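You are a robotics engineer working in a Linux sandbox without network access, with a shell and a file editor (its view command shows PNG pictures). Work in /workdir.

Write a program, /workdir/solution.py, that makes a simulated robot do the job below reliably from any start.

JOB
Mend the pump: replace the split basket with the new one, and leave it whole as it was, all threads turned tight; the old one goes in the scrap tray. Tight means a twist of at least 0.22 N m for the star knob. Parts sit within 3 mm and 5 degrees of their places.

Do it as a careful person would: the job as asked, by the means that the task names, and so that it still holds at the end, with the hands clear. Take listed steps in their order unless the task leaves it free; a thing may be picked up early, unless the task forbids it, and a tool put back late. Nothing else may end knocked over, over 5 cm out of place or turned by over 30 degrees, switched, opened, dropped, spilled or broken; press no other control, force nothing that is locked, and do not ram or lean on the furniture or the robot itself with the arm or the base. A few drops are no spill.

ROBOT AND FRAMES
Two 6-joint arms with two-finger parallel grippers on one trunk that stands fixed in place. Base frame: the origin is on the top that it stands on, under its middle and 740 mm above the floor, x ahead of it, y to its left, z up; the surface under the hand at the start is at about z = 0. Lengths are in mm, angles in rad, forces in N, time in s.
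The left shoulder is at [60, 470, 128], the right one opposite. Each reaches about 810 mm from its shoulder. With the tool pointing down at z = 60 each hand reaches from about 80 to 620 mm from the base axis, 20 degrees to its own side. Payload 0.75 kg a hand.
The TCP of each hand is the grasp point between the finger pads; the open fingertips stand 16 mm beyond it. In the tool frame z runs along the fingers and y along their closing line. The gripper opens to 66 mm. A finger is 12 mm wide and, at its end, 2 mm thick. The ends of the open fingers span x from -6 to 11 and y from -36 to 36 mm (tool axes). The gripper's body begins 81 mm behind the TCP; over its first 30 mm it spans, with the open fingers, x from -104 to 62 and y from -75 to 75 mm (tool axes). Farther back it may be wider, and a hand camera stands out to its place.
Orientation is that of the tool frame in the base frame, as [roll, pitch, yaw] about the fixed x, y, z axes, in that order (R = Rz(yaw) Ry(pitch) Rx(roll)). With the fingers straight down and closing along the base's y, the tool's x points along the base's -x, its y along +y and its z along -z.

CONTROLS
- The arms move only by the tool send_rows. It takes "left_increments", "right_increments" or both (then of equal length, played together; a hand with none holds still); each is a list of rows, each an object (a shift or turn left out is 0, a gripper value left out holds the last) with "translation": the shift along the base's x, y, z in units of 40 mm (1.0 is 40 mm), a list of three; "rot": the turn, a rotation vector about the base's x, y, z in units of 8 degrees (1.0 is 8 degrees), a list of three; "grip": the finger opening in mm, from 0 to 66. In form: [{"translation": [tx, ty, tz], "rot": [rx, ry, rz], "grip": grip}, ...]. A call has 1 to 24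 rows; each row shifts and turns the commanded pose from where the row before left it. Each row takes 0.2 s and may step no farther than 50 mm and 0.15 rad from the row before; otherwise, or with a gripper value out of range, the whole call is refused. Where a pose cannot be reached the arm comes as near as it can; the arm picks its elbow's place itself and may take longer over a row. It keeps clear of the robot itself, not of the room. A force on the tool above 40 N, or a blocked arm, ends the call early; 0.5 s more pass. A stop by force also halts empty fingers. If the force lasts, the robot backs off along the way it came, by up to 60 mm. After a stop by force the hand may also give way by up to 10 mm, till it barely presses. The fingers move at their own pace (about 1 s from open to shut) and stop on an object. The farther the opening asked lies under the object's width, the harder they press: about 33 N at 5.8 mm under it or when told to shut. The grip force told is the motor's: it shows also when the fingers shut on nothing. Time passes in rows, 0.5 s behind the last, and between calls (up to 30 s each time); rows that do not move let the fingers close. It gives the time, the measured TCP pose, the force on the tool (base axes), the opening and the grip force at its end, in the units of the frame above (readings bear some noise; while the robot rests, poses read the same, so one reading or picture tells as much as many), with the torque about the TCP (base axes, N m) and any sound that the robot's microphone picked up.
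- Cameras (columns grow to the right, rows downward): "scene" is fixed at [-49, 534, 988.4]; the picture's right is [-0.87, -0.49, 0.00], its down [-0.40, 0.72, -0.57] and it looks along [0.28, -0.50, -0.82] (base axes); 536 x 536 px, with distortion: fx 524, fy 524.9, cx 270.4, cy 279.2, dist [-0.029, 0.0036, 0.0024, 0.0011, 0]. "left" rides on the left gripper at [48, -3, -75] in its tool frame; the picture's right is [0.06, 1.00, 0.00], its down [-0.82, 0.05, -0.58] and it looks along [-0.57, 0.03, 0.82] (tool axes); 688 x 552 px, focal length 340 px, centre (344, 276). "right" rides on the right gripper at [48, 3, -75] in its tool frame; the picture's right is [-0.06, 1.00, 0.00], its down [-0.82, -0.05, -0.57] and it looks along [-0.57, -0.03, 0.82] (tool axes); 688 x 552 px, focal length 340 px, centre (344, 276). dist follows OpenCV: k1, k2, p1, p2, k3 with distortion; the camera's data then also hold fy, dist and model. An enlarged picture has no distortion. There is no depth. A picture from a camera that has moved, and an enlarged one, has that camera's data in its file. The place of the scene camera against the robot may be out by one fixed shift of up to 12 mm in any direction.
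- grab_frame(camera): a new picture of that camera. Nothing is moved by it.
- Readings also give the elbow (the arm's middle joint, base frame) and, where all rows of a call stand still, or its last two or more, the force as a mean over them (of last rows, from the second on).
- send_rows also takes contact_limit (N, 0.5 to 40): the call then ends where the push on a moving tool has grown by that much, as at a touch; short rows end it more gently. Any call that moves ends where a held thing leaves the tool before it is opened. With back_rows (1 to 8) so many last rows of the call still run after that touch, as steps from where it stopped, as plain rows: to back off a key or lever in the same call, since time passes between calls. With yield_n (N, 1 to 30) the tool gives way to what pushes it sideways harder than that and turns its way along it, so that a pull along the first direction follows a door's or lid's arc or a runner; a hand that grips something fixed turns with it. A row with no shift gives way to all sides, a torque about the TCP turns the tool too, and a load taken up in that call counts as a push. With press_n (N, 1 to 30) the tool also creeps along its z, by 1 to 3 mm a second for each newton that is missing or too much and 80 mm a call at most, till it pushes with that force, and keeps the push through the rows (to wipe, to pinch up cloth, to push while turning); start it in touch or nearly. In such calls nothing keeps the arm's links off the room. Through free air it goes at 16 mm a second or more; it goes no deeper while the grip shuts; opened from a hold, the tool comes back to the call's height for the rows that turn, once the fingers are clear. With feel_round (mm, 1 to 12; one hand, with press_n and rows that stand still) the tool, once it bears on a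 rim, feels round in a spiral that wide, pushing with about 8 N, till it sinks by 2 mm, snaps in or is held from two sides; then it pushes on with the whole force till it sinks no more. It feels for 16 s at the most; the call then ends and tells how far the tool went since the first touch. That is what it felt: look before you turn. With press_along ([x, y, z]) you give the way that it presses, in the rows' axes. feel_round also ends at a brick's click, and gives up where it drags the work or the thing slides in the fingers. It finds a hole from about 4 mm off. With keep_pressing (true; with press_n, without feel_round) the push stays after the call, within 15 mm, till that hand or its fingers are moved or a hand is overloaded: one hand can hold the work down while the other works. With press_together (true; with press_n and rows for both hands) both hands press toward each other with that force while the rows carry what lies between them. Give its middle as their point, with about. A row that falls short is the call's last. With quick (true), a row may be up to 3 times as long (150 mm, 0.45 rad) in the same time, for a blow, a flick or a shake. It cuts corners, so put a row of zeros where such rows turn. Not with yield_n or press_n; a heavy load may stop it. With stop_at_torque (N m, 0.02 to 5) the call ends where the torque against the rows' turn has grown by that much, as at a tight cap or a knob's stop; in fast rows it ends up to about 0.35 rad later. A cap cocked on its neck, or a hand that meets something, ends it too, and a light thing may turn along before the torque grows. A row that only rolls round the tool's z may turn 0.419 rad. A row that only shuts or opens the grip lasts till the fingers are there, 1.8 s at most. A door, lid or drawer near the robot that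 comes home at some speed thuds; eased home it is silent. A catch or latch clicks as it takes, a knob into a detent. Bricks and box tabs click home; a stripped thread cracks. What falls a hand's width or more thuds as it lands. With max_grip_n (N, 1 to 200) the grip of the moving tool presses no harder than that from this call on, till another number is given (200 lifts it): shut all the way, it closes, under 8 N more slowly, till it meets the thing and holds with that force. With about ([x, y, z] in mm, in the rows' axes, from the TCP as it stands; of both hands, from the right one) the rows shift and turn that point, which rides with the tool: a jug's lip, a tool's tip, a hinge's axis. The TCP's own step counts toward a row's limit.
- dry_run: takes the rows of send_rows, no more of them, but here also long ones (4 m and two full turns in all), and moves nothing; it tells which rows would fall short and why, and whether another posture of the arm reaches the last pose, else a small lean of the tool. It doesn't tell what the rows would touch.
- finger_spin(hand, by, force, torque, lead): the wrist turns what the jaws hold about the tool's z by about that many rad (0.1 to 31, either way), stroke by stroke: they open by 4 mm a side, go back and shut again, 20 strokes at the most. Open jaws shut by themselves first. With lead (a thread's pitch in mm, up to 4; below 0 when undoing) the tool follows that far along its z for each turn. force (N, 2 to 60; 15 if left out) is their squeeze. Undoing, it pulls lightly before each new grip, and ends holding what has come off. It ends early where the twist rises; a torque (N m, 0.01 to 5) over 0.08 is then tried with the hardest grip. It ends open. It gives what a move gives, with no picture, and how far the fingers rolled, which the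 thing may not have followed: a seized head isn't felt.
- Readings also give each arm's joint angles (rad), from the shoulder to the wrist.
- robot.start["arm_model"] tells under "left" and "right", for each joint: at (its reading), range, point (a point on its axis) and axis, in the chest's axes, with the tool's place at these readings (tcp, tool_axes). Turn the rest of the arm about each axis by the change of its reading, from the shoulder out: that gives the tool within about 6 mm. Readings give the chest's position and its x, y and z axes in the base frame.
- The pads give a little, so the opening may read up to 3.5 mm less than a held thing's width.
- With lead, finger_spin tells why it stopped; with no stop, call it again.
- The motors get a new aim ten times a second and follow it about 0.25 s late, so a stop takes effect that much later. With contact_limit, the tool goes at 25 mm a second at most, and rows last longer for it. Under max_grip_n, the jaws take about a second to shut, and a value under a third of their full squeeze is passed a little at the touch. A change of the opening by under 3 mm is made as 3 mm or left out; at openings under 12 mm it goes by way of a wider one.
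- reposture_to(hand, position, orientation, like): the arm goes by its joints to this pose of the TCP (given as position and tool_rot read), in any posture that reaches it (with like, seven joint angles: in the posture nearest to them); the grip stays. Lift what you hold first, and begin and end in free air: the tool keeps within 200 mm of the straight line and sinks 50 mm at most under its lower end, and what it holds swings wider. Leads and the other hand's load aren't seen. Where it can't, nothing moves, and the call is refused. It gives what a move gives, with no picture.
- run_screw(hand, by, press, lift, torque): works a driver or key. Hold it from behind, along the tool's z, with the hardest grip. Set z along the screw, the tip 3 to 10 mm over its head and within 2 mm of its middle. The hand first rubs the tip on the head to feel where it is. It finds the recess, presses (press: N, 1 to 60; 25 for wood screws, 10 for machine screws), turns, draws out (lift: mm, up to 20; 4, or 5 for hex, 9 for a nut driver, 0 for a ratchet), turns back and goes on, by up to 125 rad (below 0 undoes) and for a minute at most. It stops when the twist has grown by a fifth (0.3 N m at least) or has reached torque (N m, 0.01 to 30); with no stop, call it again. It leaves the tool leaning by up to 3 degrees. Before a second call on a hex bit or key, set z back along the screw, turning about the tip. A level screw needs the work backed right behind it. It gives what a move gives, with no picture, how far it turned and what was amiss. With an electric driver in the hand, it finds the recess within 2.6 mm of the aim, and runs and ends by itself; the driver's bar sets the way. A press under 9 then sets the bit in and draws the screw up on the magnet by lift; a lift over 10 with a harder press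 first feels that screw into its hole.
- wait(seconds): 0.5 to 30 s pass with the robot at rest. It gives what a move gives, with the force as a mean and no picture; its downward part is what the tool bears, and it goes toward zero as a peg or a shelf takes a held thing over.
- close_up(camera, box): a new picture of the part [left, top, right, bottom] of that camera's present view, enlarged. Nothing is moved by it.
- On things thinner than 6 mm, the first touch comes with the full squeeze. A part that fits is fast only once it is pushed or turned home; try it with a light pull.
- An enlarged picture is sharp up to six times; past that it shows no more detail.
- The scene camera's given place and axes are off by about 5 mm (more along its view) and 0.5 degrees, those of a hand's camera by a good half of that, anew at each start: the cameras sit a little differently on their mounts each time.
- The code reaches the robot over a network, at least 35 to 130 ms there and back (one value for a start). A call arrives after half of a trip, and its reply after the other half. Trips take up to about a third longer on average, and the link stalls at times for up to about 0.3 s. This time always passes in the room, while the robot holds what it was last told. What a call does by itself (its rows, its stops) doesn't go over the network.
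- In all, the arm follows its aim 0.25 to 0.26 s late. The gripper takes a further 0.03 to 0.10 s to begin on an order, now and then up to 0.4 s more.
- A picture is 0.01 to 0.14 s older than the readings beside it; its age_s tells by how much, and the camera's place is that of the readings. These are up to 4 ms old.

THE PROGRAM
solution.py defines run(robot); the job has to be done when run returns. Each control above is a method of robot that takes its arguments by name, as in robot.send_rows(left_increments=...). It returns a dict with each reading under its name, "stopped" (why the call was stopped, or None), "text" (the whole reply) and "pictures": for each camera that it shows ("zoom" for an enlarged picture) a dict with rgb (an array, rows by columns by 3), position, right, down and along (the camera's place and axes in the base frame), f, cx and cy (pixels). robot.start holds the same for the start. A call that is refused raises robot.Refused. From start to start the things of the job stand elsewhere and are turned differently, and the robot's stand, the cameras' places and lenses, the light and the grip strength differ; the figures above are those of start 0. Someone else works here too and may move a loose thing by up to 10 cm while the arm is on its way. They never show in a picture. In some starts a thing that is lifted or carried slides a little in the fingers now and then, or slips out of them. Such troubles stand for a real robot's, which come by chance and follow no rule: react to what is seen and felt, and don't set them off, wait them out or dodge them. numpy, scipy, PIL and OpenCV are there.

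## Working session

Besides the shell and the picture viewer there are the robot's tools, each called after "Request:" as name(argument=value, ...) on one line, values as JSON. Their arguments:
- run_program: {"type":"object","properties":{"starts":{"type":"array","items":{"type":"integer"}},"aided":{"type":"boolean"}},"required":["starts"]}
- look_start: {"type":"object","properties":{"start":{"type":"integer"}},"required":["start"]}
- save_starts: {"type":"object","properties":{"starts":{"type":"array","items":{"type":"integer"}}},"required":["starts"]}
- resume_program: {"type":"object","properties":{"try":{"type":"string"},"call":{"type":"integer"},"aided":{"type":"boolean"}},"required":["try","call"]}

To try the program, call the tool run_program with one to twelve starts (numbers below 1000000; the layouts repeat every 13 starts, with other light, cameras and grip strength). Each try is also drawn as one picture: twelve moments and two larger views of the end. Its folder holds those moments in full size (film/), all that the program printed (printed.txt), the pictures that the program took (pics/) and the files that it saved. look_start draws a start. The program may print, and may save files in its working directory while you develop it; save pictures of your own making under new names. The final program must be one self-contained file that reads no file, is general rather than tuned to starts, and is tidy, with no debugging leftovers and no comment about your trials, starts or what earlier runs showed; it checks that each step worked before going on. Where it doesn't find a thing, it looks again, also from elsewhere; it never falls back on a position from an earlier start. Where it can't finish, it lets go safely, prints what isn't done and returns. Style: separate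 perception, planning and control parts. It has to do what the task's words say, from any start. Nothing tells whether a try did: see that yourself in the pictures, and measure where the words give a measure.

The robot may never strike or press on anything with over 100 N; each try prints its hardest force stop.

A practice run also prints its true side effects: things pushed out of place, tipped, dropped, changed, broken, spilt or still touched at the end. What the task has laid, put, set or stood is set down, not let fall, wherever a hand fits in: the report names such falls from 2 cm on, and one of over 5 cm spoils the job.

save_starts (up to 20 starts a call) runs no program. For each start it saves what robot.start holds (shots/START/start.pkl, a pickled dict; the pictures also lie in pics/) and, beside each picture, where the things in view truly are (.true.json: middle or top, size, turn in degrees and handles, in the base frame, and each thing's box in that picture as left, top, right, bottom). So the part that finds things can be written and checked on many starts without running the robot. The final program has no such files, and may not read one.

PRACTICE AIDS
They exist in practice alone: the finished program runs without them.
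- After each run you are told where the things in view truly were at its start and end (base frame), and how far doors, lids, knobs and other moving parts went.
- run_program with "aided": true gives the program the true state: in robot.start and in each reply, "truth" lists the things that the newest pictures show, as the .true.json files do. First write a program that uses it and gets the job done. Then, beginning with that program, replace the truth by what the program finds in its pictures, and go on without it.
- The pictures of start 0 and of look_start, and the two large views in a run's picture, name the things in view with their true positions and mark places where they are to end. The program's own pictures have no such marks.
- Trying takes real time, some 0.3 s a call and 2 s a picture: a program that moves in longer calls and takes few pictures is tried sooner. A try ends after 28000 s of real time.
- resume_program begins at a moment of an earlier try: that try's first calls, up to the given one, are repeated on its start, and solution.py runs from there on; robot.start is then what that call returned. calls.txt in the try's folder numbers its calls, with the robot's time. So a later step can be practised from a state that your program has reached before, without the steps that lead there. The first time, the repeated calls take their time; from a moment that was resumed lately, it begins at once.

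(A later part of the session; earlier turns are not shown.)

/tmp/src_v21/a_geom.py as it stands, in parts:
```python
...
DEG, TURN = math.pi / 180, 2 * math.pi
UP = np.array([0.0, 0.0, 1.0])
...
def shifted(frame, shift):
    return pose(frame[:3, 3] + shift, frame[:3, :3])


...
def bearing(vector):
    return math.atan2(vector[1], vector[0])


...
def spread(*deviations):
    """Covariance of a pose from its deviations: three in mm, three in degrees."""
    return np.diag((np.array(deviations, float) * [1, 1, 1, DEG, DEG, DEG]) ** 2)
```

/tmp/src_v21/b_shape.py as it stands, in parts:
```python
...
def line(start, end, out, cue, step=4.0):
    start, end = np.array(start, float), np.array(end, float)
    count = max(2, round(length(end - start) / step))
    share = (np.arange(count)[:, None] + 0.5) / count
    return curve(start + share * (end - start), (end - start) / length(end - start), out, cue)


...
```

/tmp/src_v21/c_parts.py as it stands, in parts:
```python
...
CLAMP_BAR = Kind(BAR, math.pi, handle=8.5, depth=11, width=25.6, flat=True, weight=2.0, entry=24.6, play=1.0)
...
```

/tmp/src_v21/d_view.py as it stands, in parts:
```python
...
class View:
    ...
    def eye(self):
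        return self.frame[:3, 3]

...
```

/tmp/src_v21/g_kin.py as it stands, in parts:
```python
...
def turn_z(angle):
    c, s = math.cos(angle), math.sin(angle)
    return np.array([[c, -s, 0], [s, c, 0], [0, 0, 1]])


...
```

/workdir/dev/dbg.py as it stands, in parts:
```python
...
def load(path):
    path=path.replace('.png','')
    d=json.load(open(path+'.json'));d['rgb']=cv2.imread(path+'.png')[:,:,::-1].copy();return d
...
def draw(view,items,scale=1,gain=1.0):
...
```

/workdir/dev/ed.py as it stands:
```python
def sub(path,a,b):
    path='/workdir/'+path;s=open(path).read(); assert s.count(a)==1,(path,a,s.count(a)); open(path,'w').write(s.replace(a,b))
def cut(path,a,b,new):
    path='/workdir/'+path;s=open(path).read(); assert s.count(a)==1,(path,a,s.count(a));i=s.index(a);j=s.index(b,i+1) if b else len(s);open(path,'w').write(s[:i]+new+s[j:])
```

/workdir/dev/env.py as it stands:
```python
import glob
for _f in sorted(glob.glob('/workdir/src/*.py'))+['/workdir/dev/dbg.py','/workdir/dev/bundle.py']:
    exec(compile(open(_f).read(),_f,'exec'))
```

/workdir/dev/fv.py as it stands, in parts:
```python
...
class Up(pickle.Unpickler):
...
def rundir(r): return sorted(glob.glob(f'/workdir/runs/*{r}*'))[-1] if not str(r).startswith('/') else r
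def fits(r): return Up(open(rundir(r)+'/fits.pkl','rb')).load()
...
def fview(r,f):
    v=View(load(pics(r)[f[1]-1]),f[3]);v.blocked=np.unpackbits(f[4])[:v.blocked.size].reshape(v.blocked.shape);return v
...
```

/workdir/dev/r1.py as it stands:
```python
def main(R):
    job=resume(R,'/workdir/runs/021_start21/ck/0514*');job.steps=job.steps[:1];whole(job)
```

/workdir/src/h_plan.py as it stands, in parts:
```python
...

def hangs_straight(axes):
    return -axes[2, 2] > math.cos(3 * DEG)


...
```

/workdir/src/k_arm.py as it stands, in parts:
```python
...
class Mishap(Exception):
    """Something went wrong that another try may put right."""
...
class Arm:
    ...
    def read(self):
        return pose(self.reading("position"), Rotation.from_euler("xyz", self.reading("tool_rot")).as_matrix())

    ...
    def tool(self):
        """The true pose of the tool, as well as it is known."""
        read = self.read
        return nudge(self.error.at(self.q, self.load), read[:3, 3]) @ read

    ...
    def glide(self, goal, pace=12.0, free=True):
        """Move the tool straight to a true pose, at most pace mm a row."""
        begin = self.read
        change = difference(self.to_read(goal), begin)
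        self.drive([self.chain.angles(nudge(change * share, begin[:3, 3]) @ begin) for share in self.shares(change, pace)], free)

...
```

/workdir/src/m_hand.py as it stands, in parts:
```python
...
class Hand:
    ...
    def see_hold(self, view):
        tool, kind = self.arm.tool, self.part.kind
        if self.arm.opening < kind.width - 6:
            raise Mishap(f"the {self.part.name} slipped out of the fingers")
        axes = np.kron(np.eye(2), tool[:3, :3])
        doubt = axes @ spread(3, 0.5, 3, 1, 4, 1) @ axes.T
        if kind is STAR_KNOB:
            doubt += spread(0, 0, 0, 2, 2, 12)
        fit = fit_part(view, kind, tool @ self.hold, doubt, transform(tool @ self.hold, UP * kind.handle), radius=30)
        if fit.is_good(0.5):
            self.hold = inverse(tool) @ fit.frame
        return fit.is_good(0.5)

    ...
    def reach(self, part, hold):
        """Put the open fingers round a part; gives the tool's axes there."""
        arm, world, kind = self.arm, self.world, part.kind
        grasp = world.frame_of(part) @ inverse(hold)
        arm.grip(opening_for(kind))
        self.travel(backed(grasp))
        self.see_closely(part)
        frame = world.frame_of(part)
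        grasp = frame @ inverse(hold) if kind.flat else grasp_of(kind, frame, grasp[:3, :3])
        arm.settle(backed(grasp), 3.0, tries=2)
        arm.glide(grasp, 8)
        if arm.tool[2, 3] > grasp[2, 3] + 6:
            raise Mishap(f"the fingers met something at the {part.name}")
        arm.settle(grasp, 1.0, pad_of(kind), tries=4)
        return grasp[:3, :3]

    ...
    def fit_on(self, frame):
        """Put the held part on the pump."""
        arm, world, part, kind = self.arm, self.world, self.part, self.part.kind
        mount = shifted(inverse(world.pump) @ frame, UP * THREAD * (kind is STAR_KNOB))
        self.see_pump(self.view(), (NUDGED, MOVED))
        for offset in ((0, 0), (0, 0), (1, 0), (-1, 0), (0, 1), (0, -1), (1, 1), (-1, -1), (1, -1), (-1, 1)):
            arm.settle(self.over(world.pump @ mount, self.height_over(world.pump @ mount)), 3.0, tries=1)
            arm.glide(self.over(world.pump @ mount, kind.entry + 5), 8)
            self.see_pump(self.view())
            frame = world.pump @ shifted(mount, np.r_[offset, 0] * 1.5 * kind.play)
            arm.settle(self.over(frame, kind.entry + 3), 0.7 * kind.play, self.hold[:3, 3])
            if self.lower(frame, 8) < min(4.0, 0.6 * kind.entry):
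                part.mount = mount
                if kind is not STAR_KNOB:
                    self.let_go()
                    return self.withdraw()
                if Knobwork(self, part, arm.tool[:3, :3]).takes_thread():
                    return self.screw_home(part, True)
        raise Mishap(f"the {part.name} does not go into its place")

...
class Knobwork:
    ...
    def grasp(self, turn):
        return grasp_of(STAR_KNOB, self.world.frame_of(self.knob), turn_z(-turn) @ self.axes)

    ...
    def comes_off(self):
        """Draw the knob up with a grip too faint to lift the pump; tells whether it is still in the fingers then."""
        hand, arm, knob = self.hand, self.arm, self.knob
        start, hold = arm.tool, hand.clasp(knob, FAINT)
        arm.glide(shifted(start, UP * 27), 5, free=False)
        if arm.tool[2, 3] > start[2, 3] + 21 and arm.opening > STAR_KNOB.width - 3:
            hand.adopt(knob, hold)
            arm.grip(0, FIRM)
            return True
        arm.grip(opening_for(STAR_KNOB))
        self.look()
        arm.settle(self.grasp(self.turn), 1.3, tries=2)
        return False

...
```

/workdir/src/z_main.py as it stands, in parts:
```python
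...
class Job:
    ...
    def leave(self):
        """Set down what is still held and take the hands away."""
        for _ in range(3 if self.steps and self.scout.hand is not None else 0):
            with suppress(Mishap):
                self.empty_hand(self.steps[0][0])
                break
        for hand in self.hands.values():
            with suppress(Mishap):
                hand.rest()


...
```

```bash
cd /workdir && grep -v "  ->" runs/021_start21/notes.txt | awk '$1>=432 && $1<=514' | cut -c1-190 | grep -v "fit part\|match" | head -70
```

```text
 432    on pump True
 432   seated True [  0.3  -0.6 158.    0.    0. ]
 432   strainer lid believed [256.7   4.1 183.5 -90.2   0. ] true [([261.0, 2.0, 184.0], -90.0, 0)]
 432  ===== clamp bar seat t 789.8 real 878
 433    plan right tilt 20 cost 28 None
 433    # find pump
 434     swept right 1 p [229.1 -67.8 362.4] [ 1.9  0.1  3.5  0.4 -0.4 -0.1] F [1.3, 2.9, 4.6] tw -0.01 w 51.9 0.0
 435    pump [257.3   4.3   0.  -90.2   0. ] true [([261.0, 2.0, 184.0], -90.0, 0)] [([261.0, -70.0, 117.0], -90.0, 0)]
 435    # find clamp bar
 436     swept right 1 p [ 450.6 -164.5  210.5] [ 0.9  0.2  3.9  0.3 -0.1 -0.3] F [-2.5, -2.6, -1.8] tw 0.03 w 51.9 0.0
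 437    clamp bar believed [ 480.4 -140.6    7.    37.5    0. ] true [([485.0, -143.0, 7.0], 38.0, 0)]
 437    plan right tilt 20 cost 28 None
 437    # take right
 437     # reach right
 439       swept right 1 p [ 470.5 -146.6   55.4] [ 0.8  2.1  2.8  0.2 -0.1  0.1] F [3.1, 2.1, -0.9] tw -0.01 w 42.9 0.1
 440      clamp bar believed [ 482.  -139.1    7.    37.6    0. ] true [([485.0, -143.0, 7.0], 38.0, 0)]
 440      settled p [ 470.3 -146.9   55.4] [-1.1  0.4  2.8  0.2 -0.   0. ] F [3.1, 2.1, -0.9] tw -0.01 w 42.9 0.1
 443      settled p [ 480.1 -139.3   21.7] [-0.8  0.6  2.  -0.3 -0.1  0.1] F [-1.4, -0.6, -1.7] tw -0.03 w 42.9 0.1
 444     clasp p [ 480.4 -139.4   21.8]  F [0.3, -0.1, -1.0] tw -0.03 w 25.5 25.9
 445     lifted p [ 479.3 -138.4   57.2]  F [1.4, -0.5, -2.0] tw 0.01 w 25.5 26.2
 446     held clamp bar [ 481.3 -136.9   41.6   37.7    0.1] true [([483.0, -141.0, 43.0], 38.0, 1)] hold [ 5.1  0.  22.1]
 447     swept right 3 p [252.2   2.4 270.5] [-2.5 -1.9  1.3  0.1  0.4  0.4] F [0.1, -2.6, -3.4] tw -0.02 w 25.5 26.0
 448    # fit_on right
 449     held clamp bar [254.5   2.3 252.    0.1   0.9] true [([256.0, 1.0, 253.0], 0.0, 1)] hold [ 6.2 -0.  24.8]
 450     settled p [254.7   5.4 268.6] [ 0.   1.1 -2.2  0.1  0.5  0.1] F [0.8, 5.6, 1.1] tw -0.01 w 25.5 26.8
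 452     held clamp bar [255.1   5.7 240.5   0.2   0.3] true [([257.0, 4.0, 241.0], 0.0, 1)] hold [ 6.5 -0.  24.8]
 458     settled p [255.6   4.1 260.5] [ 0.7 -0.2 -1.7 -0.4 -0.1  0.2] F [-2.0, -6.0, -5.6] tw -0.03 w 25.5 25.7
 462     lowered 23.6 p [255.6   3.3 258.1] [ 0.7 -1.  23.6  1.3 -0.7  0.1] F [0.4, -4.8, -0.2] tw 0.04 w 25.5 26.2
 462     settled p [255.6   3.3 258.1] [ 0.7 -1.  -0.   1.3 -0.7  0.1] F [0.4, -4.8, -0.2] tw 0.04 w 25.5 26.2
 464     held clamp bar [257.2   5.3 244.2  -0.2   0.8] true [([258.0, 4.0, 246.0], 0.0, 1)] hold [ 6.2 -0.1 25. ]
 468     settled p [254.8   4.4 261.4] [ 0.6  0.1 -0.8  0.   0.2  0.1] F [0.4, 4.7, 1.9] tw -0.01 w 25.5 26.4
 472     lowered 23.3 p [255.    2.8 257.9] [ 0.8 -1.5 23.3  0.9 -0.5  0.3] F [-0.6, -0.5, 8.3] tw 0.01 w 25.5 26.3
 472     settled p [255.    2.8 257.9] [ 0.8 -1.5 -0.   0.9 -0.5  0.3] F [-0.6, -0.5, 8.3] tw 0.01 w 25.5 26.3
 474     held clamp bar [257.5   4.4 245.   -0.    0.7] true [([258.0, 3.0, 246.0], 0.0, 1)] hold [ 6.1 -0.  24.7]
 478     settled p [254.2   2.8 260.1] [ 0.2 -0.  -1.8 -0.2  0.2  0.2] F [1.0, 4.5, 1.7] tw 0.02 w 25.5 26.1
 482     lowered 23.6 p [254.4   2.3 257.8] [ 0.4 -0.6 23.6  1.1 -0.6  0. ] F [0.5, 4.8, 10.1] tw -0.01 w 25.5 25.9
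 482     settled p [254.4   2.3 257.8] [ 0.4 -2.1 -0.   1.1 -0.6  0. ] F [0.5, 4.8, 10.1] tw -0.01 w 25.5 25.9
 484     held clamp bar [257.4   4.9 245.2  -0.4   0.9] true [([258.0, 4.0, 246.0], 0.0, 1)] hold [ 6.1 -0.1 24.6]
 490     settled p [253.7   5.8 264.3] [-0.2 -0.1  2.6  0.2 -0.1  0. ] F [-2.1, -4.6, -4.4] tw 0.02 w 25.5 26.0
 495     lowered 23.7 p [253.2   3.9 257.7] [-0.7 -2.  23.6  1.1 -0.4  0.1] F [-2.0, -6.1, -2.3] tw 0.08 w 25.5 26.2
 495     settled p [253.2   3.9 257.7] [-0.7 -0.5 -0.   1.1 -0.4  0.1] F [-2.0, -6.1, -2.3] tw 0.08 w 25.5 26.2
 497     held clamp bar [258.9   3.3 240.   -0.7   0.2] true [([260.0, 2.0, 241.0], -1.0, 1)] hold [ 7.7 -0.1 27.6]
 499     settled p [256.3   4.4 264.4] [ 0.6  0.1 -0.7  0.1  0.3 -0. ] F [0.2, 1.2, -2.2] tw 0.05 w 25.5 26.1
 509     lowered -1.0 p [256.4   3.1 236.5] [ 0.7 -1.2 -1.   0.6 -0.7  0.1] F [1.5, 3.4, 2.9] tw 0.05 w 25.5 26.2
 513     swept right 1 p [244.5 -28.7 333.9] [ 0.3 -1.1  3.2  0.1 -0.4 -0.3] F [-1.8, -2.8, -4.2] tw -0.01 w 42.6 0.1
 514    on pump True
 514   seated True [  1.   -1.2 209.   90.2   0. ]
 514   clamp bar believed [256.2   3.1 216.   -0.2   0. ] true [([260.0, 2.0, 216.0], 0.0, 0)]
 514  ===== star knob seat t 912.4 real 1054
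```

```bash
cd /workdir && awk '$1>=433 && $1<=499' runs/021_start21/notes.txt | cut -c1-170 | grep "fit part\|match\|  ->" | head -40; cat dev/fv.py
```

```text
 435      match right (1.5, 0.5) 0.87/288 [ 0.1 -0.1  0.1  0.  -0.  -0. ] pic 91
 435     ->  [257.3   4.3   0.  -90.2   0. ] err [-3.8 -1.  -0.9 -0.5  0.7  0.3]
 437      match right (12.0, 5.0) 1.00/98 [-2.1 -1.6  1.1  0.1 -0.1 -0. ] pic 92
 437     ->  [ 480.4 -140.6    0.    37.5    0. ] err [-4.1  0.7  0.  -0.1  0.9  0.1]
 440        match right (4.0, 2.0) 1.00/80 [ 2.3  2.1 -0.2  0.  -0.   0. ] pic 93
 440       ->  [ 482.  -139.1    0.    37.6    0. ] err [-3.4  0.2 -0.2 -0.1  0.9 -0.2]
 446      fit part 0.99/69 [ 0.8  0.6 -0.8  0.3 -0.3  0.1] pic 94
 449      fit part 0.96/71 [-0.2 -0.1 -2.9  0.1  0.4  0. ] pic 96
 449      match right (1.5, 0.5) 0.94/109 [-0.  -0.3 -0.4 -0.   0.  -0.1] pic 96
 449     ->  [257.2   4.2   0.  -90.3   0. ] err [-3.4 -1.3 -0.7 -0.5  0.8  0. ]
 452      fit part 0.94/71 [-0.3 -0.  -0.1  0.  -0.2  0.1] pic 97
 452      match right (1.5, 0.5) 0.90/112 [-0.1 -0.1 -0.1  0.   0.  -0.1] pic 97
 452     ->  [257.1   4.1   0.  -90.3   0. ] err [-3.4 -1.3 -0.6 -0.5  0.8 -0. ]
 464      fit part 0.93/70 [ 0.4 -0.  -0.1  0.   0.7 -0. ] pic 98
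 464      match right (1.5, 0.5) 0.88/110 [ 0.1 -0.1 -0.2  0.   0.   0. ] pic 98
 464     ->  [257.1   4.    0.  -90.3   0. ] err [-3.4 -1.3 -0.6 -0.5  0.8 -0. ]
 474      fit part 0.91/69 [-0.   0.   0.3 -0.   0.6 -0. ] pic 99
 474      match right (1.5, 0.5) 0.93/110 [ 0.2  0.2 -0.   0.  -0.  -0. ] pic 99
 474     ->  [257.3   4.1   0.  -90.3   0. ] err [-3.4 -1.3 -0.6 -0.5  0.8 -0. ]
 484      fit part 0.93/69 [-0.1 -0.   0.1 -0.1  0.8  0. ] pic 100
 484      match right (1.5, 0.5) 0.91/110 [ 0.2  0.2 -0.1  0.  -0.  -0. ] pic 100
 484     ->  [257.4   4.2   0.  -90.4   0. ] err [-3.4 -1.3 -0.6 -0.5  0.8 -0. ]
 497      fit part 0.96/69 [-0.3 -0.  -3.4  0.1  0.   0. ] pic 101
 497      match right (1.5, 0.5) 0.92/109 [-0.  -0.2  0.  -0.   0.  -0. ] pic 101
 497     ->  [257.4   4.    0.  -90.4   0. ] err [-3.4 -1.3 -0.6 -0.5  0.8 -0.1]
exec(open('/workdir/dev/env.py').read())
import sys
G=globals()
class Up(pickle.Unpickler):
    def persistent_load(s,k): return None if k=='@robot' else G[k]
def rundir(r): return sorted(glob.glob(f'/workdir/runs/*{r}*'))[-1] if not str(r).startswith('/') else r
def fits(r): return Up(open(rundir(r)+'/fits.pkl','rb')).load()
def ckpt(r,pat): return Up(open(sorted(glob.glob(rundir(r)+'/ck/*'+pat+'*'))[-1],'rb')).load()
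def pics(r): return [p for p in sorted(glob.glob(rundir(r)+'/pics/*.png')) if not os.path.basename(p).startswith('000')]
def fview(r,f):
    v=View(load(pics(r)[f[1]-1]),f[3]);v.blocked=np.unpackbits(f[4])[:v.blocked.size].reshape(v.blocked.shape);return v
def fdraw(r,f,scale=1,which=7,gain=1.3):
    v=fview(r,f);im=draw(v,[(f[5],f[which],f[10])],scale,gain);cv2.putText(im,f'{f[0]} p{f[1]} {f[2]} {f[8]:.2f}/{f[9]}',(5,20),0,.7,(255,255,0),2);return im
if __name__=='__main__':
    r=sys.argv[1];F=fits(r);want=[int(a) for a in sys.argv[2:]]
    sheet([fdraw(r,f) for f in F if f[1] in want],cols=3,scale=1 if len(want)<3 else .75)
```

```bash
cd /workdir && cat > /tmp/t2.py <<'EOF'
import sys; sys.argv=['x']
exec(open('/workdir/dev/fv.py').read().split("if __name__")[0])
r='021_start21';F=fits(r)
fs=[f for f in F if f[1]==99]
v=fview(r,fs[0])
im=draw(v,[(f[5],f[7],f[10]) for f in fs],2,1.3)
cv2.imwrite('/tmp/a.png',im[...,::-1] if False else cv2.cvtColor(im,cv2.COLOR_RGB2BGR))
L=pickle.load(open(rundir(r)+'/log.pkl','rb'))
for n,name,a,rep in L:
    if n in (435,449,474,514): 
        T=rep['truth'];T=T['things'] if isinstance(T,dict) else T
        print(n,[(t['name'],t.get('centre'),t.get('yaw')) for t in T if t['name'] in('pool pump','clamp bar','strainer lid')])
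EOF
python /tmp/t2.py
```

```text
435 [('pool pump', [261.0, -70.0, 117.0], -90.0), ('strainer lid', [261.0, 2.0, 184.0], -90.0), ('clamp bar', [485.0, -143.0, 7.0], 38.0)]
449 [('pool pump', [261.0, -70.0, 117.0], -90.0), ('strainer lid', [261.0, 2.0, 184.0], -90.0), ('clamp bar', [256.0, 1.0, 253.0], 0.0)]
474 [('pool pump', [261.0, -70.0, 117.0], -90.0), ('strainer lid', [261.0, 2.0, 184.0], -90.0), ('clamp bar', [258.0, 3.0, 246.0], 0.0)]
514 [('pool pump', [261.0, -70.0, 117.0], -90.0), ('strainer lid', [261.0, 2.0, 184.0], -90.0), ('clamp bar', [260.0, 2.0, 216.0], 0.0)]
```

View /tmp/a.png

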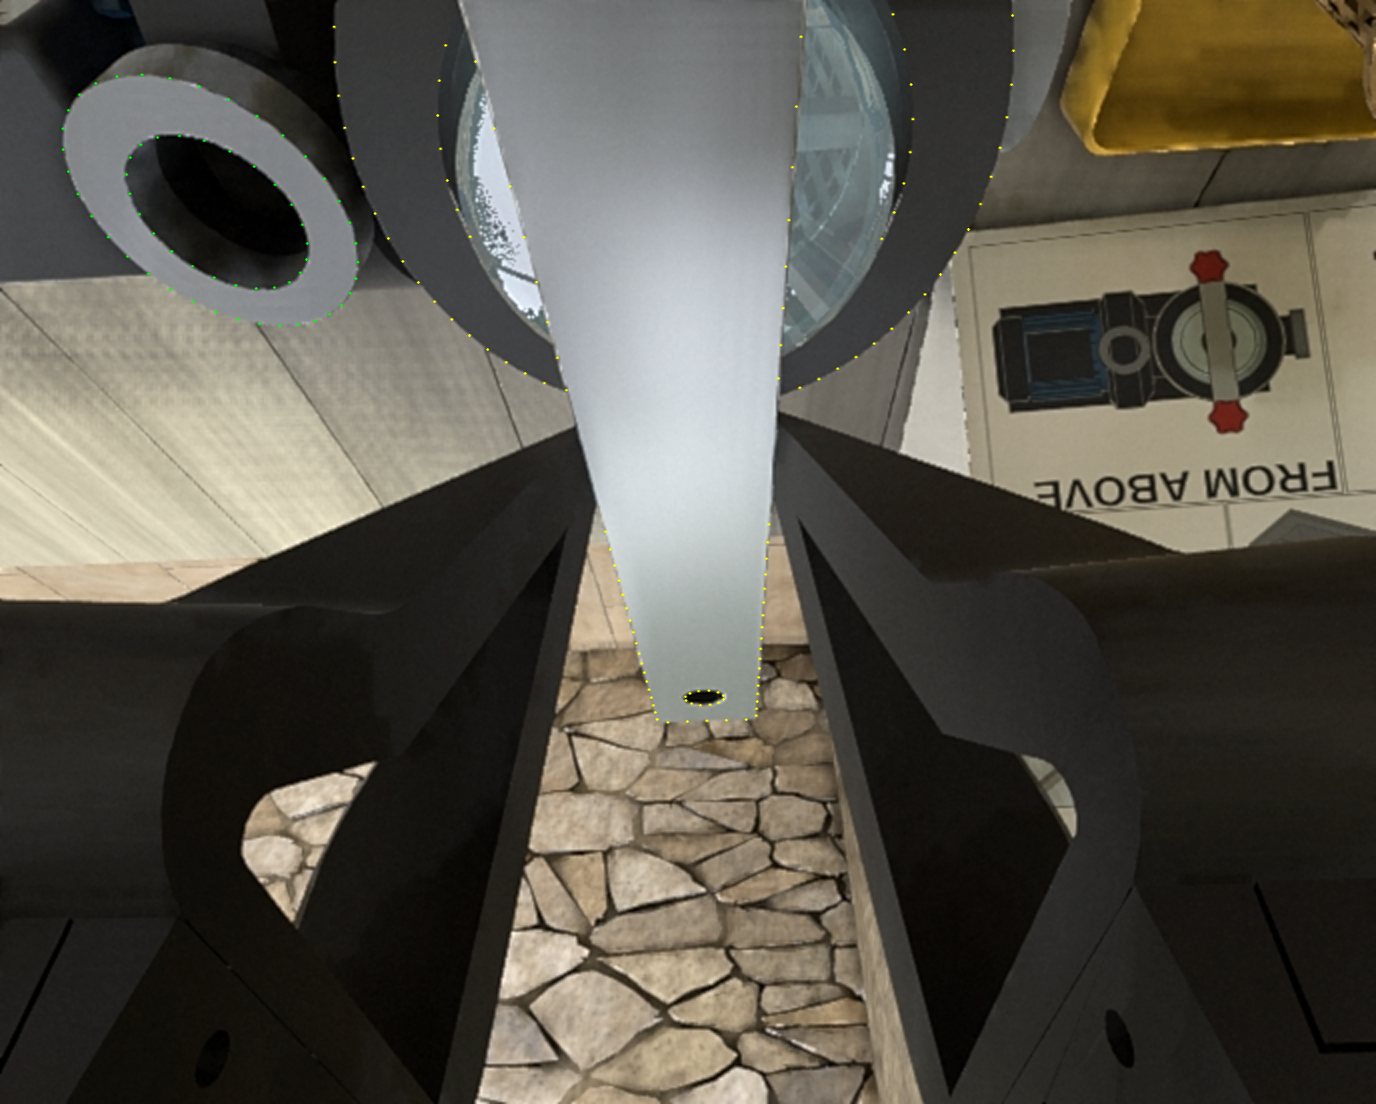

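```bash
cd /workdir && python - <<'EOF'
import sys; sys.path.insert(0,'/workdir/dev')
from ed import *
sub('src/m_hand.py','''        arm.glide(shifted(start, UP * 27), 5, free=False)
        if arm.tool''','''        with suppress(Mishap):
            arm.glide(shifted(start, UP * 27), 5, free=False)
        if arm.tool''')
sub('src/m_hand.py','''        arm.glide(grasp, 8)
        if arm.tool[2, 3] > grasp[2, 3] + 6:
            raise Mishap(f"the fingers met something at the {part.name}")
''','''        for _ in range(2):
            arm.glide(grasp, 8)
            if arm.tool[2, 3] < grasp[2, 3] + 6:
                break
        else:
            raise Mishap(f"the fingers met something at the {part.name}")
''')
sub('src/m_hand.py','''        axes = np.kron(np.eye(2), tool[:3, :3])
        doubt = axes @ spread(3, 0.5, 3, 1, 4, 1) @ axes.T
''','''        axes = np.kron(np.eye(2), level_axes(tool))
        doubt = axes @ spread(0.6 if kind is CLAMP_BAR else 2.5, 0.5, 3, 1, 4, 1) @ axes.T
''')
sub('src/m_hand.py','''        for offset in ((0, 0), (0, 0), (1, 0), (-1, 0), (0, 1), (0, -1), (1, 1), (-1, -1), (1, -1), (-1, 1)):
''','''        for offset in ((0, 0), (1, 0), (-1, 0), (0, 0), (2, 0), (-2, 0), (0, 1), (0, -1), (1, 1), (-1, -1), (1, -1), (-1, 1)):
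''')
sub('src/m_hand.py','''            frame = world.pump @ shifted(mount, np.r_[offset, 0] * 1.5 * kind.play)
''','''            frame = shifted(world.pump @ mount, level_axes(arm.tool)[:, :2] @ offset * 1.4 * kind.play)
''')
sub('src/h_plan.py','''def hangs_straight(axes):''','''def level_axes(tool):
    """Upright axes with y under the fingers' closing line."""
    return turn_z(bearing(tool[:3, 1]) - TURN / 4)


def hangs_straight(axes):''')
EOF
./mk.sh dev/r1.py
```

```text
(no output)
```

Request:
resume_program(try="021_start21", call=514, aided=true)

```text
start 21: the program ran to its end; ended at 1331 s after 147 calls; force stops 0; side effects: none; picture: runs/024_start21/film.png
truly, at the start (base frame, mm): pool pump middle [261.0, -70.0, 117.0], turned -90.0 degrees; new basket middle [76.0, -212.0, 64.0], turned 17.0 degrees; strainer lid middle [261.0, 3.0, 184.0], turned -90.0 degrees; clamp bar middle [261.0, 3.0, 216.0], turned 0.0 degrees; star knob middle [177.0, 3.0, 237.0], turned -90.0 degrees; star knob middle [345.0, 3.0, 237.0], turned -90.0 degrees; split basket middle [261.0, 3.0, 117.0], turned -90.0 degrees; scrap tray top [250.0, 235.0, 4.0], turned -90.0 degrees; leaflet middle [463.0, 339.0, 133.0], turned -87.0 degrees; garden sliding door middle [417.0, 813.0, 394.0], slid to 1250.0 (shut 0.0, open 1250.0); scrap tray middle [250.0, 235.0, 18.0], turned -90.0 degrees
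truly, at the end (base frame, mm): pool pump middle [263.0, -70.0, 117.0], turned -90.0 degrees; new basket middle [263.0, 4.0, 117.0], turned -90.0 degrees; strainer lid middle [263.0, 2.0, 184.0], turned -91.0 degrees; clamp bar middle [262.0, 2.0, 216.0], turned 0.0 degrees; star knob middle [-99.0, 134.0, 15.0], turned -45.0 degrees; star knob middle [347.0, 2.0, 237.0], turned -9.0 degrees; split basket middle [249.0, 234.0, 68.0], turned -51.0 degrees; scrap tray top [250.0, 235.0, 4.0], turned -90.0 degrees; leaflet middle [463.0, 339.0, 133.0], turned -87.0 degrees; garden sliding door middle [417.0, 813.0, 394.0], slid to 1250.0 (shut 0.0, open 1250.0); scrap tray middle [250.0, 235.0, 18.0], turned -90.0 degrees
truly, parts that move: garden sliding door slides from 0 (shut) to 1250 (open) mm: 1250 at the start, 1250 to 1250 on the way, 1250 at the end
real 539 steps left 0
```

```bash
cd /workdir && grep -v "swept\|  ->\|match\|fit part" runs/024_start21/notes.txt | awk '$1>=536' | cut -c1-170 | sed 's/  */ /g' | awk 'NR<32 || NR>75'
```

```text
 537 settled p [340.2 5.7 264.5] [ 0.5 0.2 -1.3 0.2 0.2 -0. ] F [2.0, -4.0, 3.6] tw 0.02 w 37.5 26.1
 540 lowered 0.4 p [339.7 6. 260. ] [ 0. 0.5 0.3 -0.4 -0.4 0.2] F [1.8, -2.5, 2.9] tw -0.03 w 37.5 26.8
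 541 WATCH star knob [102. 95. 15.] -> [345. 2. 245.] -19.0 0
 541 stroke 0.60 -> 0.60 False z230.4 p [341.5 6.3 259.9] [ 0.2 1.7 3.8 0.2 -0. -0. ] F [2.4, -3.0, 6.7] tw 0.01 w 37.5 25.7
 543 clasp p [341.4 6.2 260. ] F [-2.9, 2.9, -4.4] tw -0.03 w 38.1 5.6
 544 REPLY send_rows ['stopped in row 9 (left hand): the held thing left the tool; the commanded pose is now the measured one']
 544 !! Mishap send stopped in row 9 (left hand): the held thing left the tool; the commanded pose is now the measured one
 546 star knob believed [341. 2.9 243.8 -18.7 0. ] true [([-99.0, 134.0, 15.0], -45.0, 0), ([346.0, 2.0, 245.0], -19.0, 0)]
 546 pump true [([261.0, -70.0, 117.0], -90.0, 0)]
 549 settled p [341.1 5.8 256.3] [ 0. 1. 0.2 0.2 -0.1 -0. ] F [3.6, -4.0, 3.0] tw -0.01 w 55.2 0.1
 549 comes_off False p [341.1 5.8 256.3] F [3.6, -4.0, 3.0] tw -0.01 w 55.2 0.1
 549 # reach left
 550 !! Mishap travel the left hand has no clear way
 550 # EMPTY HAND
 552 # TRACK star knob
 552 # find pump
 554 pump [257.4 3.8 0. -90.3 0. ] true [([261.0, 2.0, 184.0], -90.0, 0)] [([261.0, -70.0, 117.0], -90.0, 0)]
 556 on pump True
 556 star knob believed [341.7 2.4 242.9 -18.7 0.1] true [([-99.0, 134.0, 15.0], -45.0, 0), ([346.0, 2.0, 245.0], -19.0, 0)]
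 557 plan left tilt 22 cost 47 None
 557 # find pump
 559 pump [257.3 3.6 0. -90.3 0. ] true [([261.0, 2.0, 184.0], -90.0, 0)] [([261.0, -70.0, 117.0], -90.0, 0)]
 559 plan left tilt 22 cost 47 None
 559 # reach left
 562 star knob believed [341.5 2.7 243.3 -18.8 0.2] true [([-99.0, 134.0, 15.0], -45.0, 0), ([346.0, 2.0, 245.0], -19.0, 0)]
 562 settled p [332.5 15.7 292.1] [-1.9 1.2 3.7 -0.1 -0.1 0.2] F [-3.6, 5.6, -4.6] tw -0.01 w 55.2 0.1
 564 settled p [339.7 4.3 256.4] [-0.9 0.2 0.9 -0.3 0.3 0.1] F [1.3, -2.8, 0.3] tw -0.02 w 55.2 0.1
 565 clasp p [340.3 4.9 253.8] F [2.6, -4.6, 3.6] tw 0.01 w 38.7 5.3
 566 REPLY send_rows ['stopped in row 11 (left hand): the held thing left the tool; the commanded pose is now the measured one']
 566 !! Mishap send stopped in row 11 (left hand): the held thing left the tool; the commanded pose is now the measured one
 568 star knob believed [341.4 3. 243.3 -13.6 0. ] true [([-99.0, 134.0, 15.0], -45.0, 0), ([346.0, 2.0, 245.0], -14.0, 0)]
 634 stroke 0.87 -> 1.75 False z223.6 p [342.2 5.4 248.4] [ 0.3 0.6 -0.8 -0. 0. -0. ] F [5.2, -3.7, 7.8] tw 0.01 w 38.7 12.7
 636 star knob believed [341.7 3.3 237. -20.9 0. ] true [([-99.0, 134.0, 15.0], -45.0, 0), ([346.0, 3.0, 238.0], -21.0, 0)]
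 636 pump true [([262.0, -70.0, 117.0], -90.0, 0)]
 637 settled p [339.8 3.2 249.2] [-0.1 -0.4 -0. -0. -0.3 -0.1] F [-1.0, 1.1, -1.3] tw 0.02 w 55.8 0.1
 638 stroke 0.87 -> 1.75 False z223.2 p [342.1 5.2 249.2] [-0.1 0.3 0.3 -0.3 -0.1 -0. ] F [-4.0, 2.2, -2.0] tw -0.05 w 38.1 11.9
 639 settled p [339.2 2.8 249.1] [-0.8 -0.8 0.2 0. -0.3 0.1] F [2.9, -4.9, 2.7] tw -0.00 w 55.2 0.0
 640 stroke 0.87 -> 1.75 False z223.0 p [342.1 5. 246.2] [-0.1 0.2 -2.5 -0.3 -0. -0. ] F [6.4, -5.7, 9.1] tw 0.05 w 38.7 12.7
 643 settled p [340.8 3.5 241.2] [ 0.9 0. -7.5 0.4 0.2 0.1] F [1.2, -3.4, 1.1] tw -0.03 w 55.5 0.0
 644 stroke 0.87 -> 1.75 False z223.0 p [344. 5.3 242.1] [ 1.7 0.4 -6.6 0.2 -0.7 0. ] F [3.5, -3.8, 4.8] tw 0.07 w 37.5 10.5
 647 settled p [339.7 2. 247.2] [-0.3 -1.6 -1.5 -0.1 0.1 -0.1] F [2.7, -5.5, 3.0] tw -0.02 w 55.5 0.0
 648 REPLY send_rows ['stopped in row 10 (left hand): the torque grew by the amount asked; the commanded pose is now the measured one']
 648 stroke 0.87 -> 0.73 True z223.0 p [340.5 5.8 247.6] [-0.1 1.2 -1.1 0.2 -0.2 0. ] F [-3.3, 6.0, 0.2] tw -0.22 w 38.1 10.6
 648 # tighten swing 0.87
 651 star knob believed [342.7 2.9 236.4 -6.8 0. ] true [([-99.0, 134.0, 15.0], -45.0, 0), ([347.0, 2.0, 237.0], -7.0, 0)]
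 651 pump true [([263.0, -70.0, 117.0], -90.0, 0)]
 653 settled p [341.5 2.7 249.7] [-0.3 -1.6 1. 0.1 -0.1 -0. ] F [-1.6, 3.6, -3.6] tw -0.02 w 54.9 0.1
 655 tw 0.42
 656 tw 0.67
 660 on pump True
 660 seated True [ 0.6 84.2 223. 78.8 0. ]
 660 star knob believed [342.6 2. 236.4 -11.7 0. ] true [([-99.0, 134.0, 15.0], -45.0, 0), ([347.0, 2.0, 237.0], -9.0, 0)]
 661 END t 1331.2 real 539
```

```bash
cd /workdir && grep "stroke\|settled" runs/024_start21/notes.txt | awk '$1>=570' | cut -c1-170 | sed 's/  */ /g'; python - <<'EOF'
import pickle,numpy as np
np.set_printoptions(precision=1,suppress=True,linewidth=200)
exec(open('/workdir/dev/fv.py').read().split("if __name__")[0])
D=Up(open('/workdir/runs/024_start21/drives.pkl','rb')).load()
for d in D:
    if 636<=d['n']<=648: print(d['n'],d['free'],'move',(d['due']-d['q0'])*1e3,'miss',(d['q']-d['due'])*1e3,'q-aim',(d['q']-d['aims'][-1])[1:3]*1e3,d['state'][1:3].ravel()*1e3,d['burden'][1:3])
EOF
```

```text
 570 settled p [340.5 3.5 253.9] [-0. -1. -1.6 0.2 -0.1 -0. ] F [-1.3, 2.4, -2.0] tw -0.02 w 55.2 0.1
 573 settled p [339. 2.3 254.9] [-0.7 -0.9 -0.6 -0.1 0.1 -0.2] F [4.4, -8.4, 3.5] tw -0.05 w 55.2 0.1
 574 stroke 0.87 -> 1.74 False z229.5 p [342.1 6.2 256.5] [ 0.2 1.6 1.3 0.3 -0.2 0. ] F [-4.7, 2.0, -6.6] tw 0.03 w 38.7 12.3
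 576 settled p [339.4 3.4 257.1] [-0.3 0.1 1.9 -0.2 -0.1 -0.2] F [2.0, -2.5, 1.0] tw 0.00 w 55.8 0.1
 577 stroke 0.87 -> 1.74 False z229.1 p [342.5 5.7 256.6] [ 0.5 1.1 1.8 0.2 0.1 -0. ] F [-2.8, 1.2, -0.5] tw 0.02 w 37.8 12.9
 579 settled p [339.7 3.4 255.2] [-0. 0.2 0.4 -0. 0.1 -0. ] F [0.4, -0.5, 0.0] tw 0.00 w 55.8 0.0
 580 stroke 0.87 -> 1.75 False z228.8 p [341.6 3. 249.6] [-0.4 -1.6 -4.9 0.6 0.2 -0. ] F [0.2, -1.1, -0.1] tw -0.04 w 37.5 10.1
 583 settled p [339.6 4. 255.1] [-0.1 0.8 0.6 -0. 0.1 -0. ] F [-0.7, 1.2, -0.4] tw 0.01 w 55.5 0.1
 584 stroke 0.87 -> 1.74 False z228.4 p [342.1 4.5 250.3] [ 0.1 -0.2 -3.9 0.9 0.4 -0. ] F [-3.5, 3.1, -1.5] tw -0.06 w 38.1 10.2
 585 settled p [340.1 3.9 253.4] [ 0.3 0.7 -0.7 -0.8 0.7 -0. ] F [3.0, -4.8, 3.0] tw 0.01 w 55.2 0.2
 586 stroke 0.87 -> 1.75 False z228.1 p [341.9 4. 252.8] [-0.1 -0.6 -1. 1.1 0.7 -0. ] F [1.4, -2.6, 2.4] tw -0.00 w 38.1 12.3
 588 settled p [339.6 2.8 255.1] [-0.1 -0.5 1.3 -0.7 -0.5 -0.3] F [1.0, -3.2, 1.2] tw -0.02 w 55.2 0.2
 589 stroke 0.87 -> 1.74 False z227.7 p [342.2 5.2 254. ] [0.3 0.5 0.6 0.1 0.8 0. ] F [3.9, -4.9, 3.4] tw -0.05 w 39.0 12.3
 593 settled p [340.2 2.8 250. ] [ 0.4 -0.3 -3.5 0.2 0.2 0.1] F [4.4, -6.8, 4.5] tw -0.01 w 55.8 0.0
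 594 stroke 0.87 -> 1.75 False z227.4 p [342.4 5.2 251.7] [ 0.4 0.7 -1.4 0.4 -0.4 0. ] F [1.2, -0.9, 1.6] tw 0.03 w 38.4 12.9
 597 settled p [340.3 2.2 247.8] [ 0.6 -0.9 -5.3 0.4 0.2 -0.2] F [3.4, -7.2, 3.4] tw 0.03 w 55.5 0.1
 598 stroke 0.87 -> 1.74 False z227.1 p [341.7 4.2 247.9] [-0.3 -0.3 -4.8 -0.1 -0.6 0. ] F [-3.0, 0.1, -4.6] tw -0.04 w 37.2 11.2
 601 settled p [339.3 3.9 259.5] [-0.5 0.7 6.7 -0.4 -0.5 0.2] F [2.0, -3.7, 3.5] tw 0.05 w 55.2 0.0
 602 stroke 0.87 -> 1.75 False z226.7 p [342.1 5.1 259.5] [ 0.1 0.6 7.1 -0.3 0.5 0. ] F [-6.6, 5.4, -10.5] tw -0.03 w 39.0 12.6
 605 settled p [339.4 3.8 251.6] [-0.4 0.6 -0.8 0.3 0.1 -0. ] F [-3.7, 7.1, -5.0] tw 0.00 w 55.8 0.0
 606 stroke 0.87 -> 1.75 False z226.4 p [342.1 4.2 250.6] [ 0.1 -0.3 -1.4 0.2 -0.2 0. ] F [-7.1, 3.7, -4.9] tw -0.04 w 38.4 12.6
 609 settled p [340.1 2.2 244.6] [ 0.4 -1. -7.4 0.3 0.4 -0.4] F [4.8, -9.1, 3.5] tw -0.01 w 55.2 0.1
 610 stroke 0.87 -> 1.74 False z226.0 p [342.1 5.1 244.8] [ 0.1 0.6 -6.9 0.3 -0.4 0. ] F [2.7, -4.1, 0.6] tw 0.08 w 36.6 10.1
 612 settled p [338.8 3.6 253.5] [-0.9 0.4 1.8 -0.3 0. 0.1] F [1.4, -3.2, 2.9] tw 0.03 w 55.8 0.1
 613 stroke 0.87 -> 1.74 False z225.7 p [342.4 6.2 256.1] [ 0.4 1.7 4.8 -0.2 0.2 0. ] F [4.8, -4.9, 7.8] tw 0.10 w 39.0 12.9
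 616 settled p [340. 3.6 252.6] [0.3 0.2 1.3 0.4 0.4 0.2] F [0.4, -0.4, 0.5] tw -0.02 w 55.8 0.1
 617 stroke 0.87 -> 1.75 False z225.3 p [341.7 3.6 251. ] [-0.3 -1.3 -0.1 0.6 -0.5 0. ] F [1.7, -2.4, 1.0] tw 0.04 w 38.1 9.6
 620 settled p [341. 4.2 248.3] [ 1.3 0.8 -2.7 0.9 0.4 0.3] F [0.5, 1.5, -1.4] tw -0.00 w 55.2 0.0
 621 stroke 0.87 -> 1.75 False z225.0 p [341.9 4.5 248.2] [-0.1 -0.3 -2.5 0.6 -1. 0. ] F [0.3, -0.5, 4.2] tw 0.03 w 38.4 12.5
 623 settled p [339.8 2.7 249.6] [ 0.1 -0.8 -1.1 0.4 0.5 0.2] F [-1.5, 1.5, -1.0] tw 0.01 w 55.5 0.0
 624 stroke 0.87 -> 1.75 False z224.6 p [341.7 4.2 248.8] [-0.2 -0.6 -1.5 0.4 -0.6 0. ] F [4.5, -6.3, 6.2] tw 0.07 w 38.7 12.5
 627 settled p [339.7 3.1 245.4] [ 0.1 -0.3 -4.9 0.5 0. -0. ] F [-1.0, 3.1, -3.0] tw 0.05 w 55.8 0.0
 628 stroke 0.87 -> 1.75 False z224.3 p [342.4 5.3 245.4] [ 0.4 0.5 -4.5 -0.2 -0.6 -0. ] F [1.0, -1.1, 5.8] tw 0.03 w 38.1 9.8
 630 settled p [339.7 3.8 248.6] [ 0. 0.4 -1.3 0.2 0.1 0.1] F [-1.5, 3.3, -2.9] tw -0.02 w 55.8 0.0
 631 stroke 0.87 -> 1.74 False z223.9 p [341.9 4.8 248.8] [-0. -0. -0.8 0.2 -0.2 0. ] F [-4.6, 3.9, -5.1] tw -0.01 w 38.4 12.7
 633 settled p [340. 4. 248.3] [ 0.3 0.5 -1.3 0.1 -0.1 0.1] F [-1.9, 4.5, -2.5] tw -0.01 w 55.5 0.1
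 634 stroke 0.87 -> 1.75 False z223.6 p [342.2 5.4 248.4] [ 0.3 0.6 -0.8 -0. 0. -0. ] F [5.2, -3.7, 7.8] tw 0.01 w 38.7 12.7
 637 settled p [339.8 3.2 249.2] [-0.1 -0.4 -0. -0. -0.3 -0.1] F [-1.0, 1.1, -1.3] tw 0.02 w 55.8 0.1
 638 stroke 0.87 -> 1.75 False z223.2 p [342.1 5.2 249.2] [-0.1 0.3 0.3 -0.3 -0.1 -0. ] F [-4.0, 2.2, -2.0] tw -0.05 w 38.1 11.9
 639 settled p [339.2 2.8 249.1] [-0.8 -0.8 0.2 0. -0.3 0.1] F [2.9, -4.9, 2.7] tw -0.00 w 55.2 0.0
 640 stroke 0.87 -> 1.75 False z223.0 p [342.1 5. 246.2] [-0.1 0.2 -2.5 -0.3 -0. -0. ] F [6.4, -5.7, 9.1] tw 0.05 w 38.7 12.7
 643 settled p [340.8 3.5 241.2] [ 0.9 0. -7.5 0.4 0.2 0.1] F [1.2, -3.4, 1.1] tw -0.03 w 55.5 0.0
 644 stroke 0.87 -> 1.75 False z223.0 p [344. 5.3 242.1] [ 1.7 0.4 -6.6 0.2 -0.7 0. ] F [3.5, -3.8, 4.8] tw 0.07 w 37.5 10.5
 647 settled p [339.7 2. 247.2] [-0.3 -1.6 -1.5 -0.1 0.1 -0.1] F [2.7, -5.5, 3.0] tw -0.02 w 55.5 0.0
 648 stroke 0.87 -> 0.73 True z223.0 p [340.5 5.8 247.6] [-0.1 1.2 -1.1 0.2 -0.2 0. ] F [-3.3, 6.0, 0.2] tw -0.22 w 38.1 10.6
 653 settled p [341.5 2.7 249.7] [-0.3 -1.6 1. 0.1 -0.1 -0. ] F [-1.6, 3.6, -3.6] tw -0.02 w 54.9 0.1
637 True move [  0.    10.89 -15.32   5.47   7.94   4.13] miss [-0.3  -4.3   8.54 -0.53 -7.69  0.28] q-aim [10.08 34.25] [-5.03  9.72 19.01 23.22  2.82 12.44] [997.22 443.47]
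638 False move [ 216.07    3.52   -6.4  -592.43    7.02 1819.95] miss [-0.32 -0.1  -0.16  2.17 -0.2   4.11] q-aim [13.49 26.89] [-5.79  9.72 19.27 24.56  2.82 13.03] [996.84 441.29]
639 False move [ -216.17     0.79    -1.3    591.61     0.54 -1824.65] miss [-1.71 -0.03  0.72  1.12 -1.59 -4.29] q-aim [13.58 27.75] [-5.81  9.72 19.28 24.53  2.82 13.02] [998.69 442.74]
640 False move [ 218.33   -7.97   14.12 -593.91   -5.59 1827.32] miss [-0.59  0.66  8.76  1.71 -8.25  2.55] q-aim [14.17 35.93] [-5.81  9.72 19.28 24.67  2.83 13.08] [995.67 443.58]
641 False move [ -215.44    -1.79     3.29   589.41    -2.72 -1830.84] miss [-1.9  -5.94  9.84 -1.95 -4.22 -2.06] q-aim [ 7.62 37.03] [-5.81  9.72 19.28 24.67  2.83 13.08] [993.79 445.8 ]
642 True move [  3.93  14.01 -33.99  -2.29  20.43   7.44] miss [-3.29 -3.12  7.94 -3.67 -4.22 -6.49] q-aim [10.48 35.12] [-5.81  9.72 19.28 24.67  2.83 13.08] [997.32 443.56]
643 True move [ 3.25  0.   -1.86  3.64 -0.45  5.57] miss [  1.23  -0.6   26.06   0.   -14.86  -5.82] q-aim [12.61 54.13] [-6.18  9.72 19.4  25.56  2.83 13.4 ] [999.52 446.07]
644 False move [ 207.37   -6.92   12.18 -574.03  -12.38 1835.81] miss [ 3.03  1.36 -6.11  3.02  4.24  2.72] q-aim [14.55 25.02] [-6.18  9.72 19.4  28.57  2.87 14.49] [996.27 445.77]
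645 False move [ -211.62    -2.78     5.05   570.77     9.12 -1837.3 ] miss [ -1.24  -4.35   9.17  -2.41 -13.32  -1.66] q-aim [ 9.09 39.33] [-5.91  9.72 19.31 27.63  2.83 14.16] [994.29 447.58]
646 True move [  0.    16.19 -51.57   5.98  31.37   6.58] miss [  1.29   5.6  -10.21  -2.64  -1.16   1.95] q-aim [19.1  19.93] [-5.91  9.72 19.31 27.63  2.83 14.16] [1001.05  442.83]
647 True move [ 0.   -5.37  9.33 -0.73  1.69 -1.34] miss [-0.9   3.94 -2.15 -2.31 -2.73 -0.39] q-aim [18.06 27.02] [-5.29  9.72 19.12 26.66  2.84 13.84] [1000.73  443.25]
648 False move [ 211.61   -6.88   12.19 -580.19    1.67 1820.1 ] miss [ -124.85  -161.44   274.76   348.68  -255.49 -1064.26] q-aim [-146.03  303.31] [-3.96  9.72 20.16 26.04  2.83 14.28] [933.29 471.37]
```

```bash
cd /workdir && cat > /tmp/t3.py <<'EOF'
import pickle,numpy as np
exec(open('/workdir/dev/fv.py').read().split("if __name__")[0])
import matplotlib; matplotlib.use('Agg'); import matplotlib.pyplot as plt
fig,ax=plt.subplots(2,2,figsize=(13,9));ax=ax.ravel()
for r in('024_start21','021_start21','021_start15'):
    D=[d for d in Up(open(f'/workdir/runs/{r}/drives.pkl','rb')).load() if len(d['aims']) and np.abs(d['q']-d['due']).max()<0.08]
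    A=np.array([d['aims'][-1] for d in D]);Q=np.array([d['q'] for d in D])
    for a,j in zip(ax,(1,2,4,3)): a.plot(A[:,2],(Q-A)[:,j]*1e3,'.',label=r);a.set_title(f'joint {j}');a.set_xlim(0.2,1.4);a.grid(True)
ax[0].legend();plt.tight_layout();plt.savefig('/tmp/a.png',dpi=80)
EOF
python /tmp/t3.py
```

```text
Traceback (most recent call last):
  File "/tmp/t3.py", line 3, in <module>
    import matplotlib; matplotlib.use('Agg'); import matplotlib.pyplot as plt
    ^^^^^^^^^^^^^^^^^
ModuleNotFoundError: No module named 'matplotlib'
```

View /tmp/a.png

```text
The path /tmp/a.png does not exist. Please provide a valid path.
```

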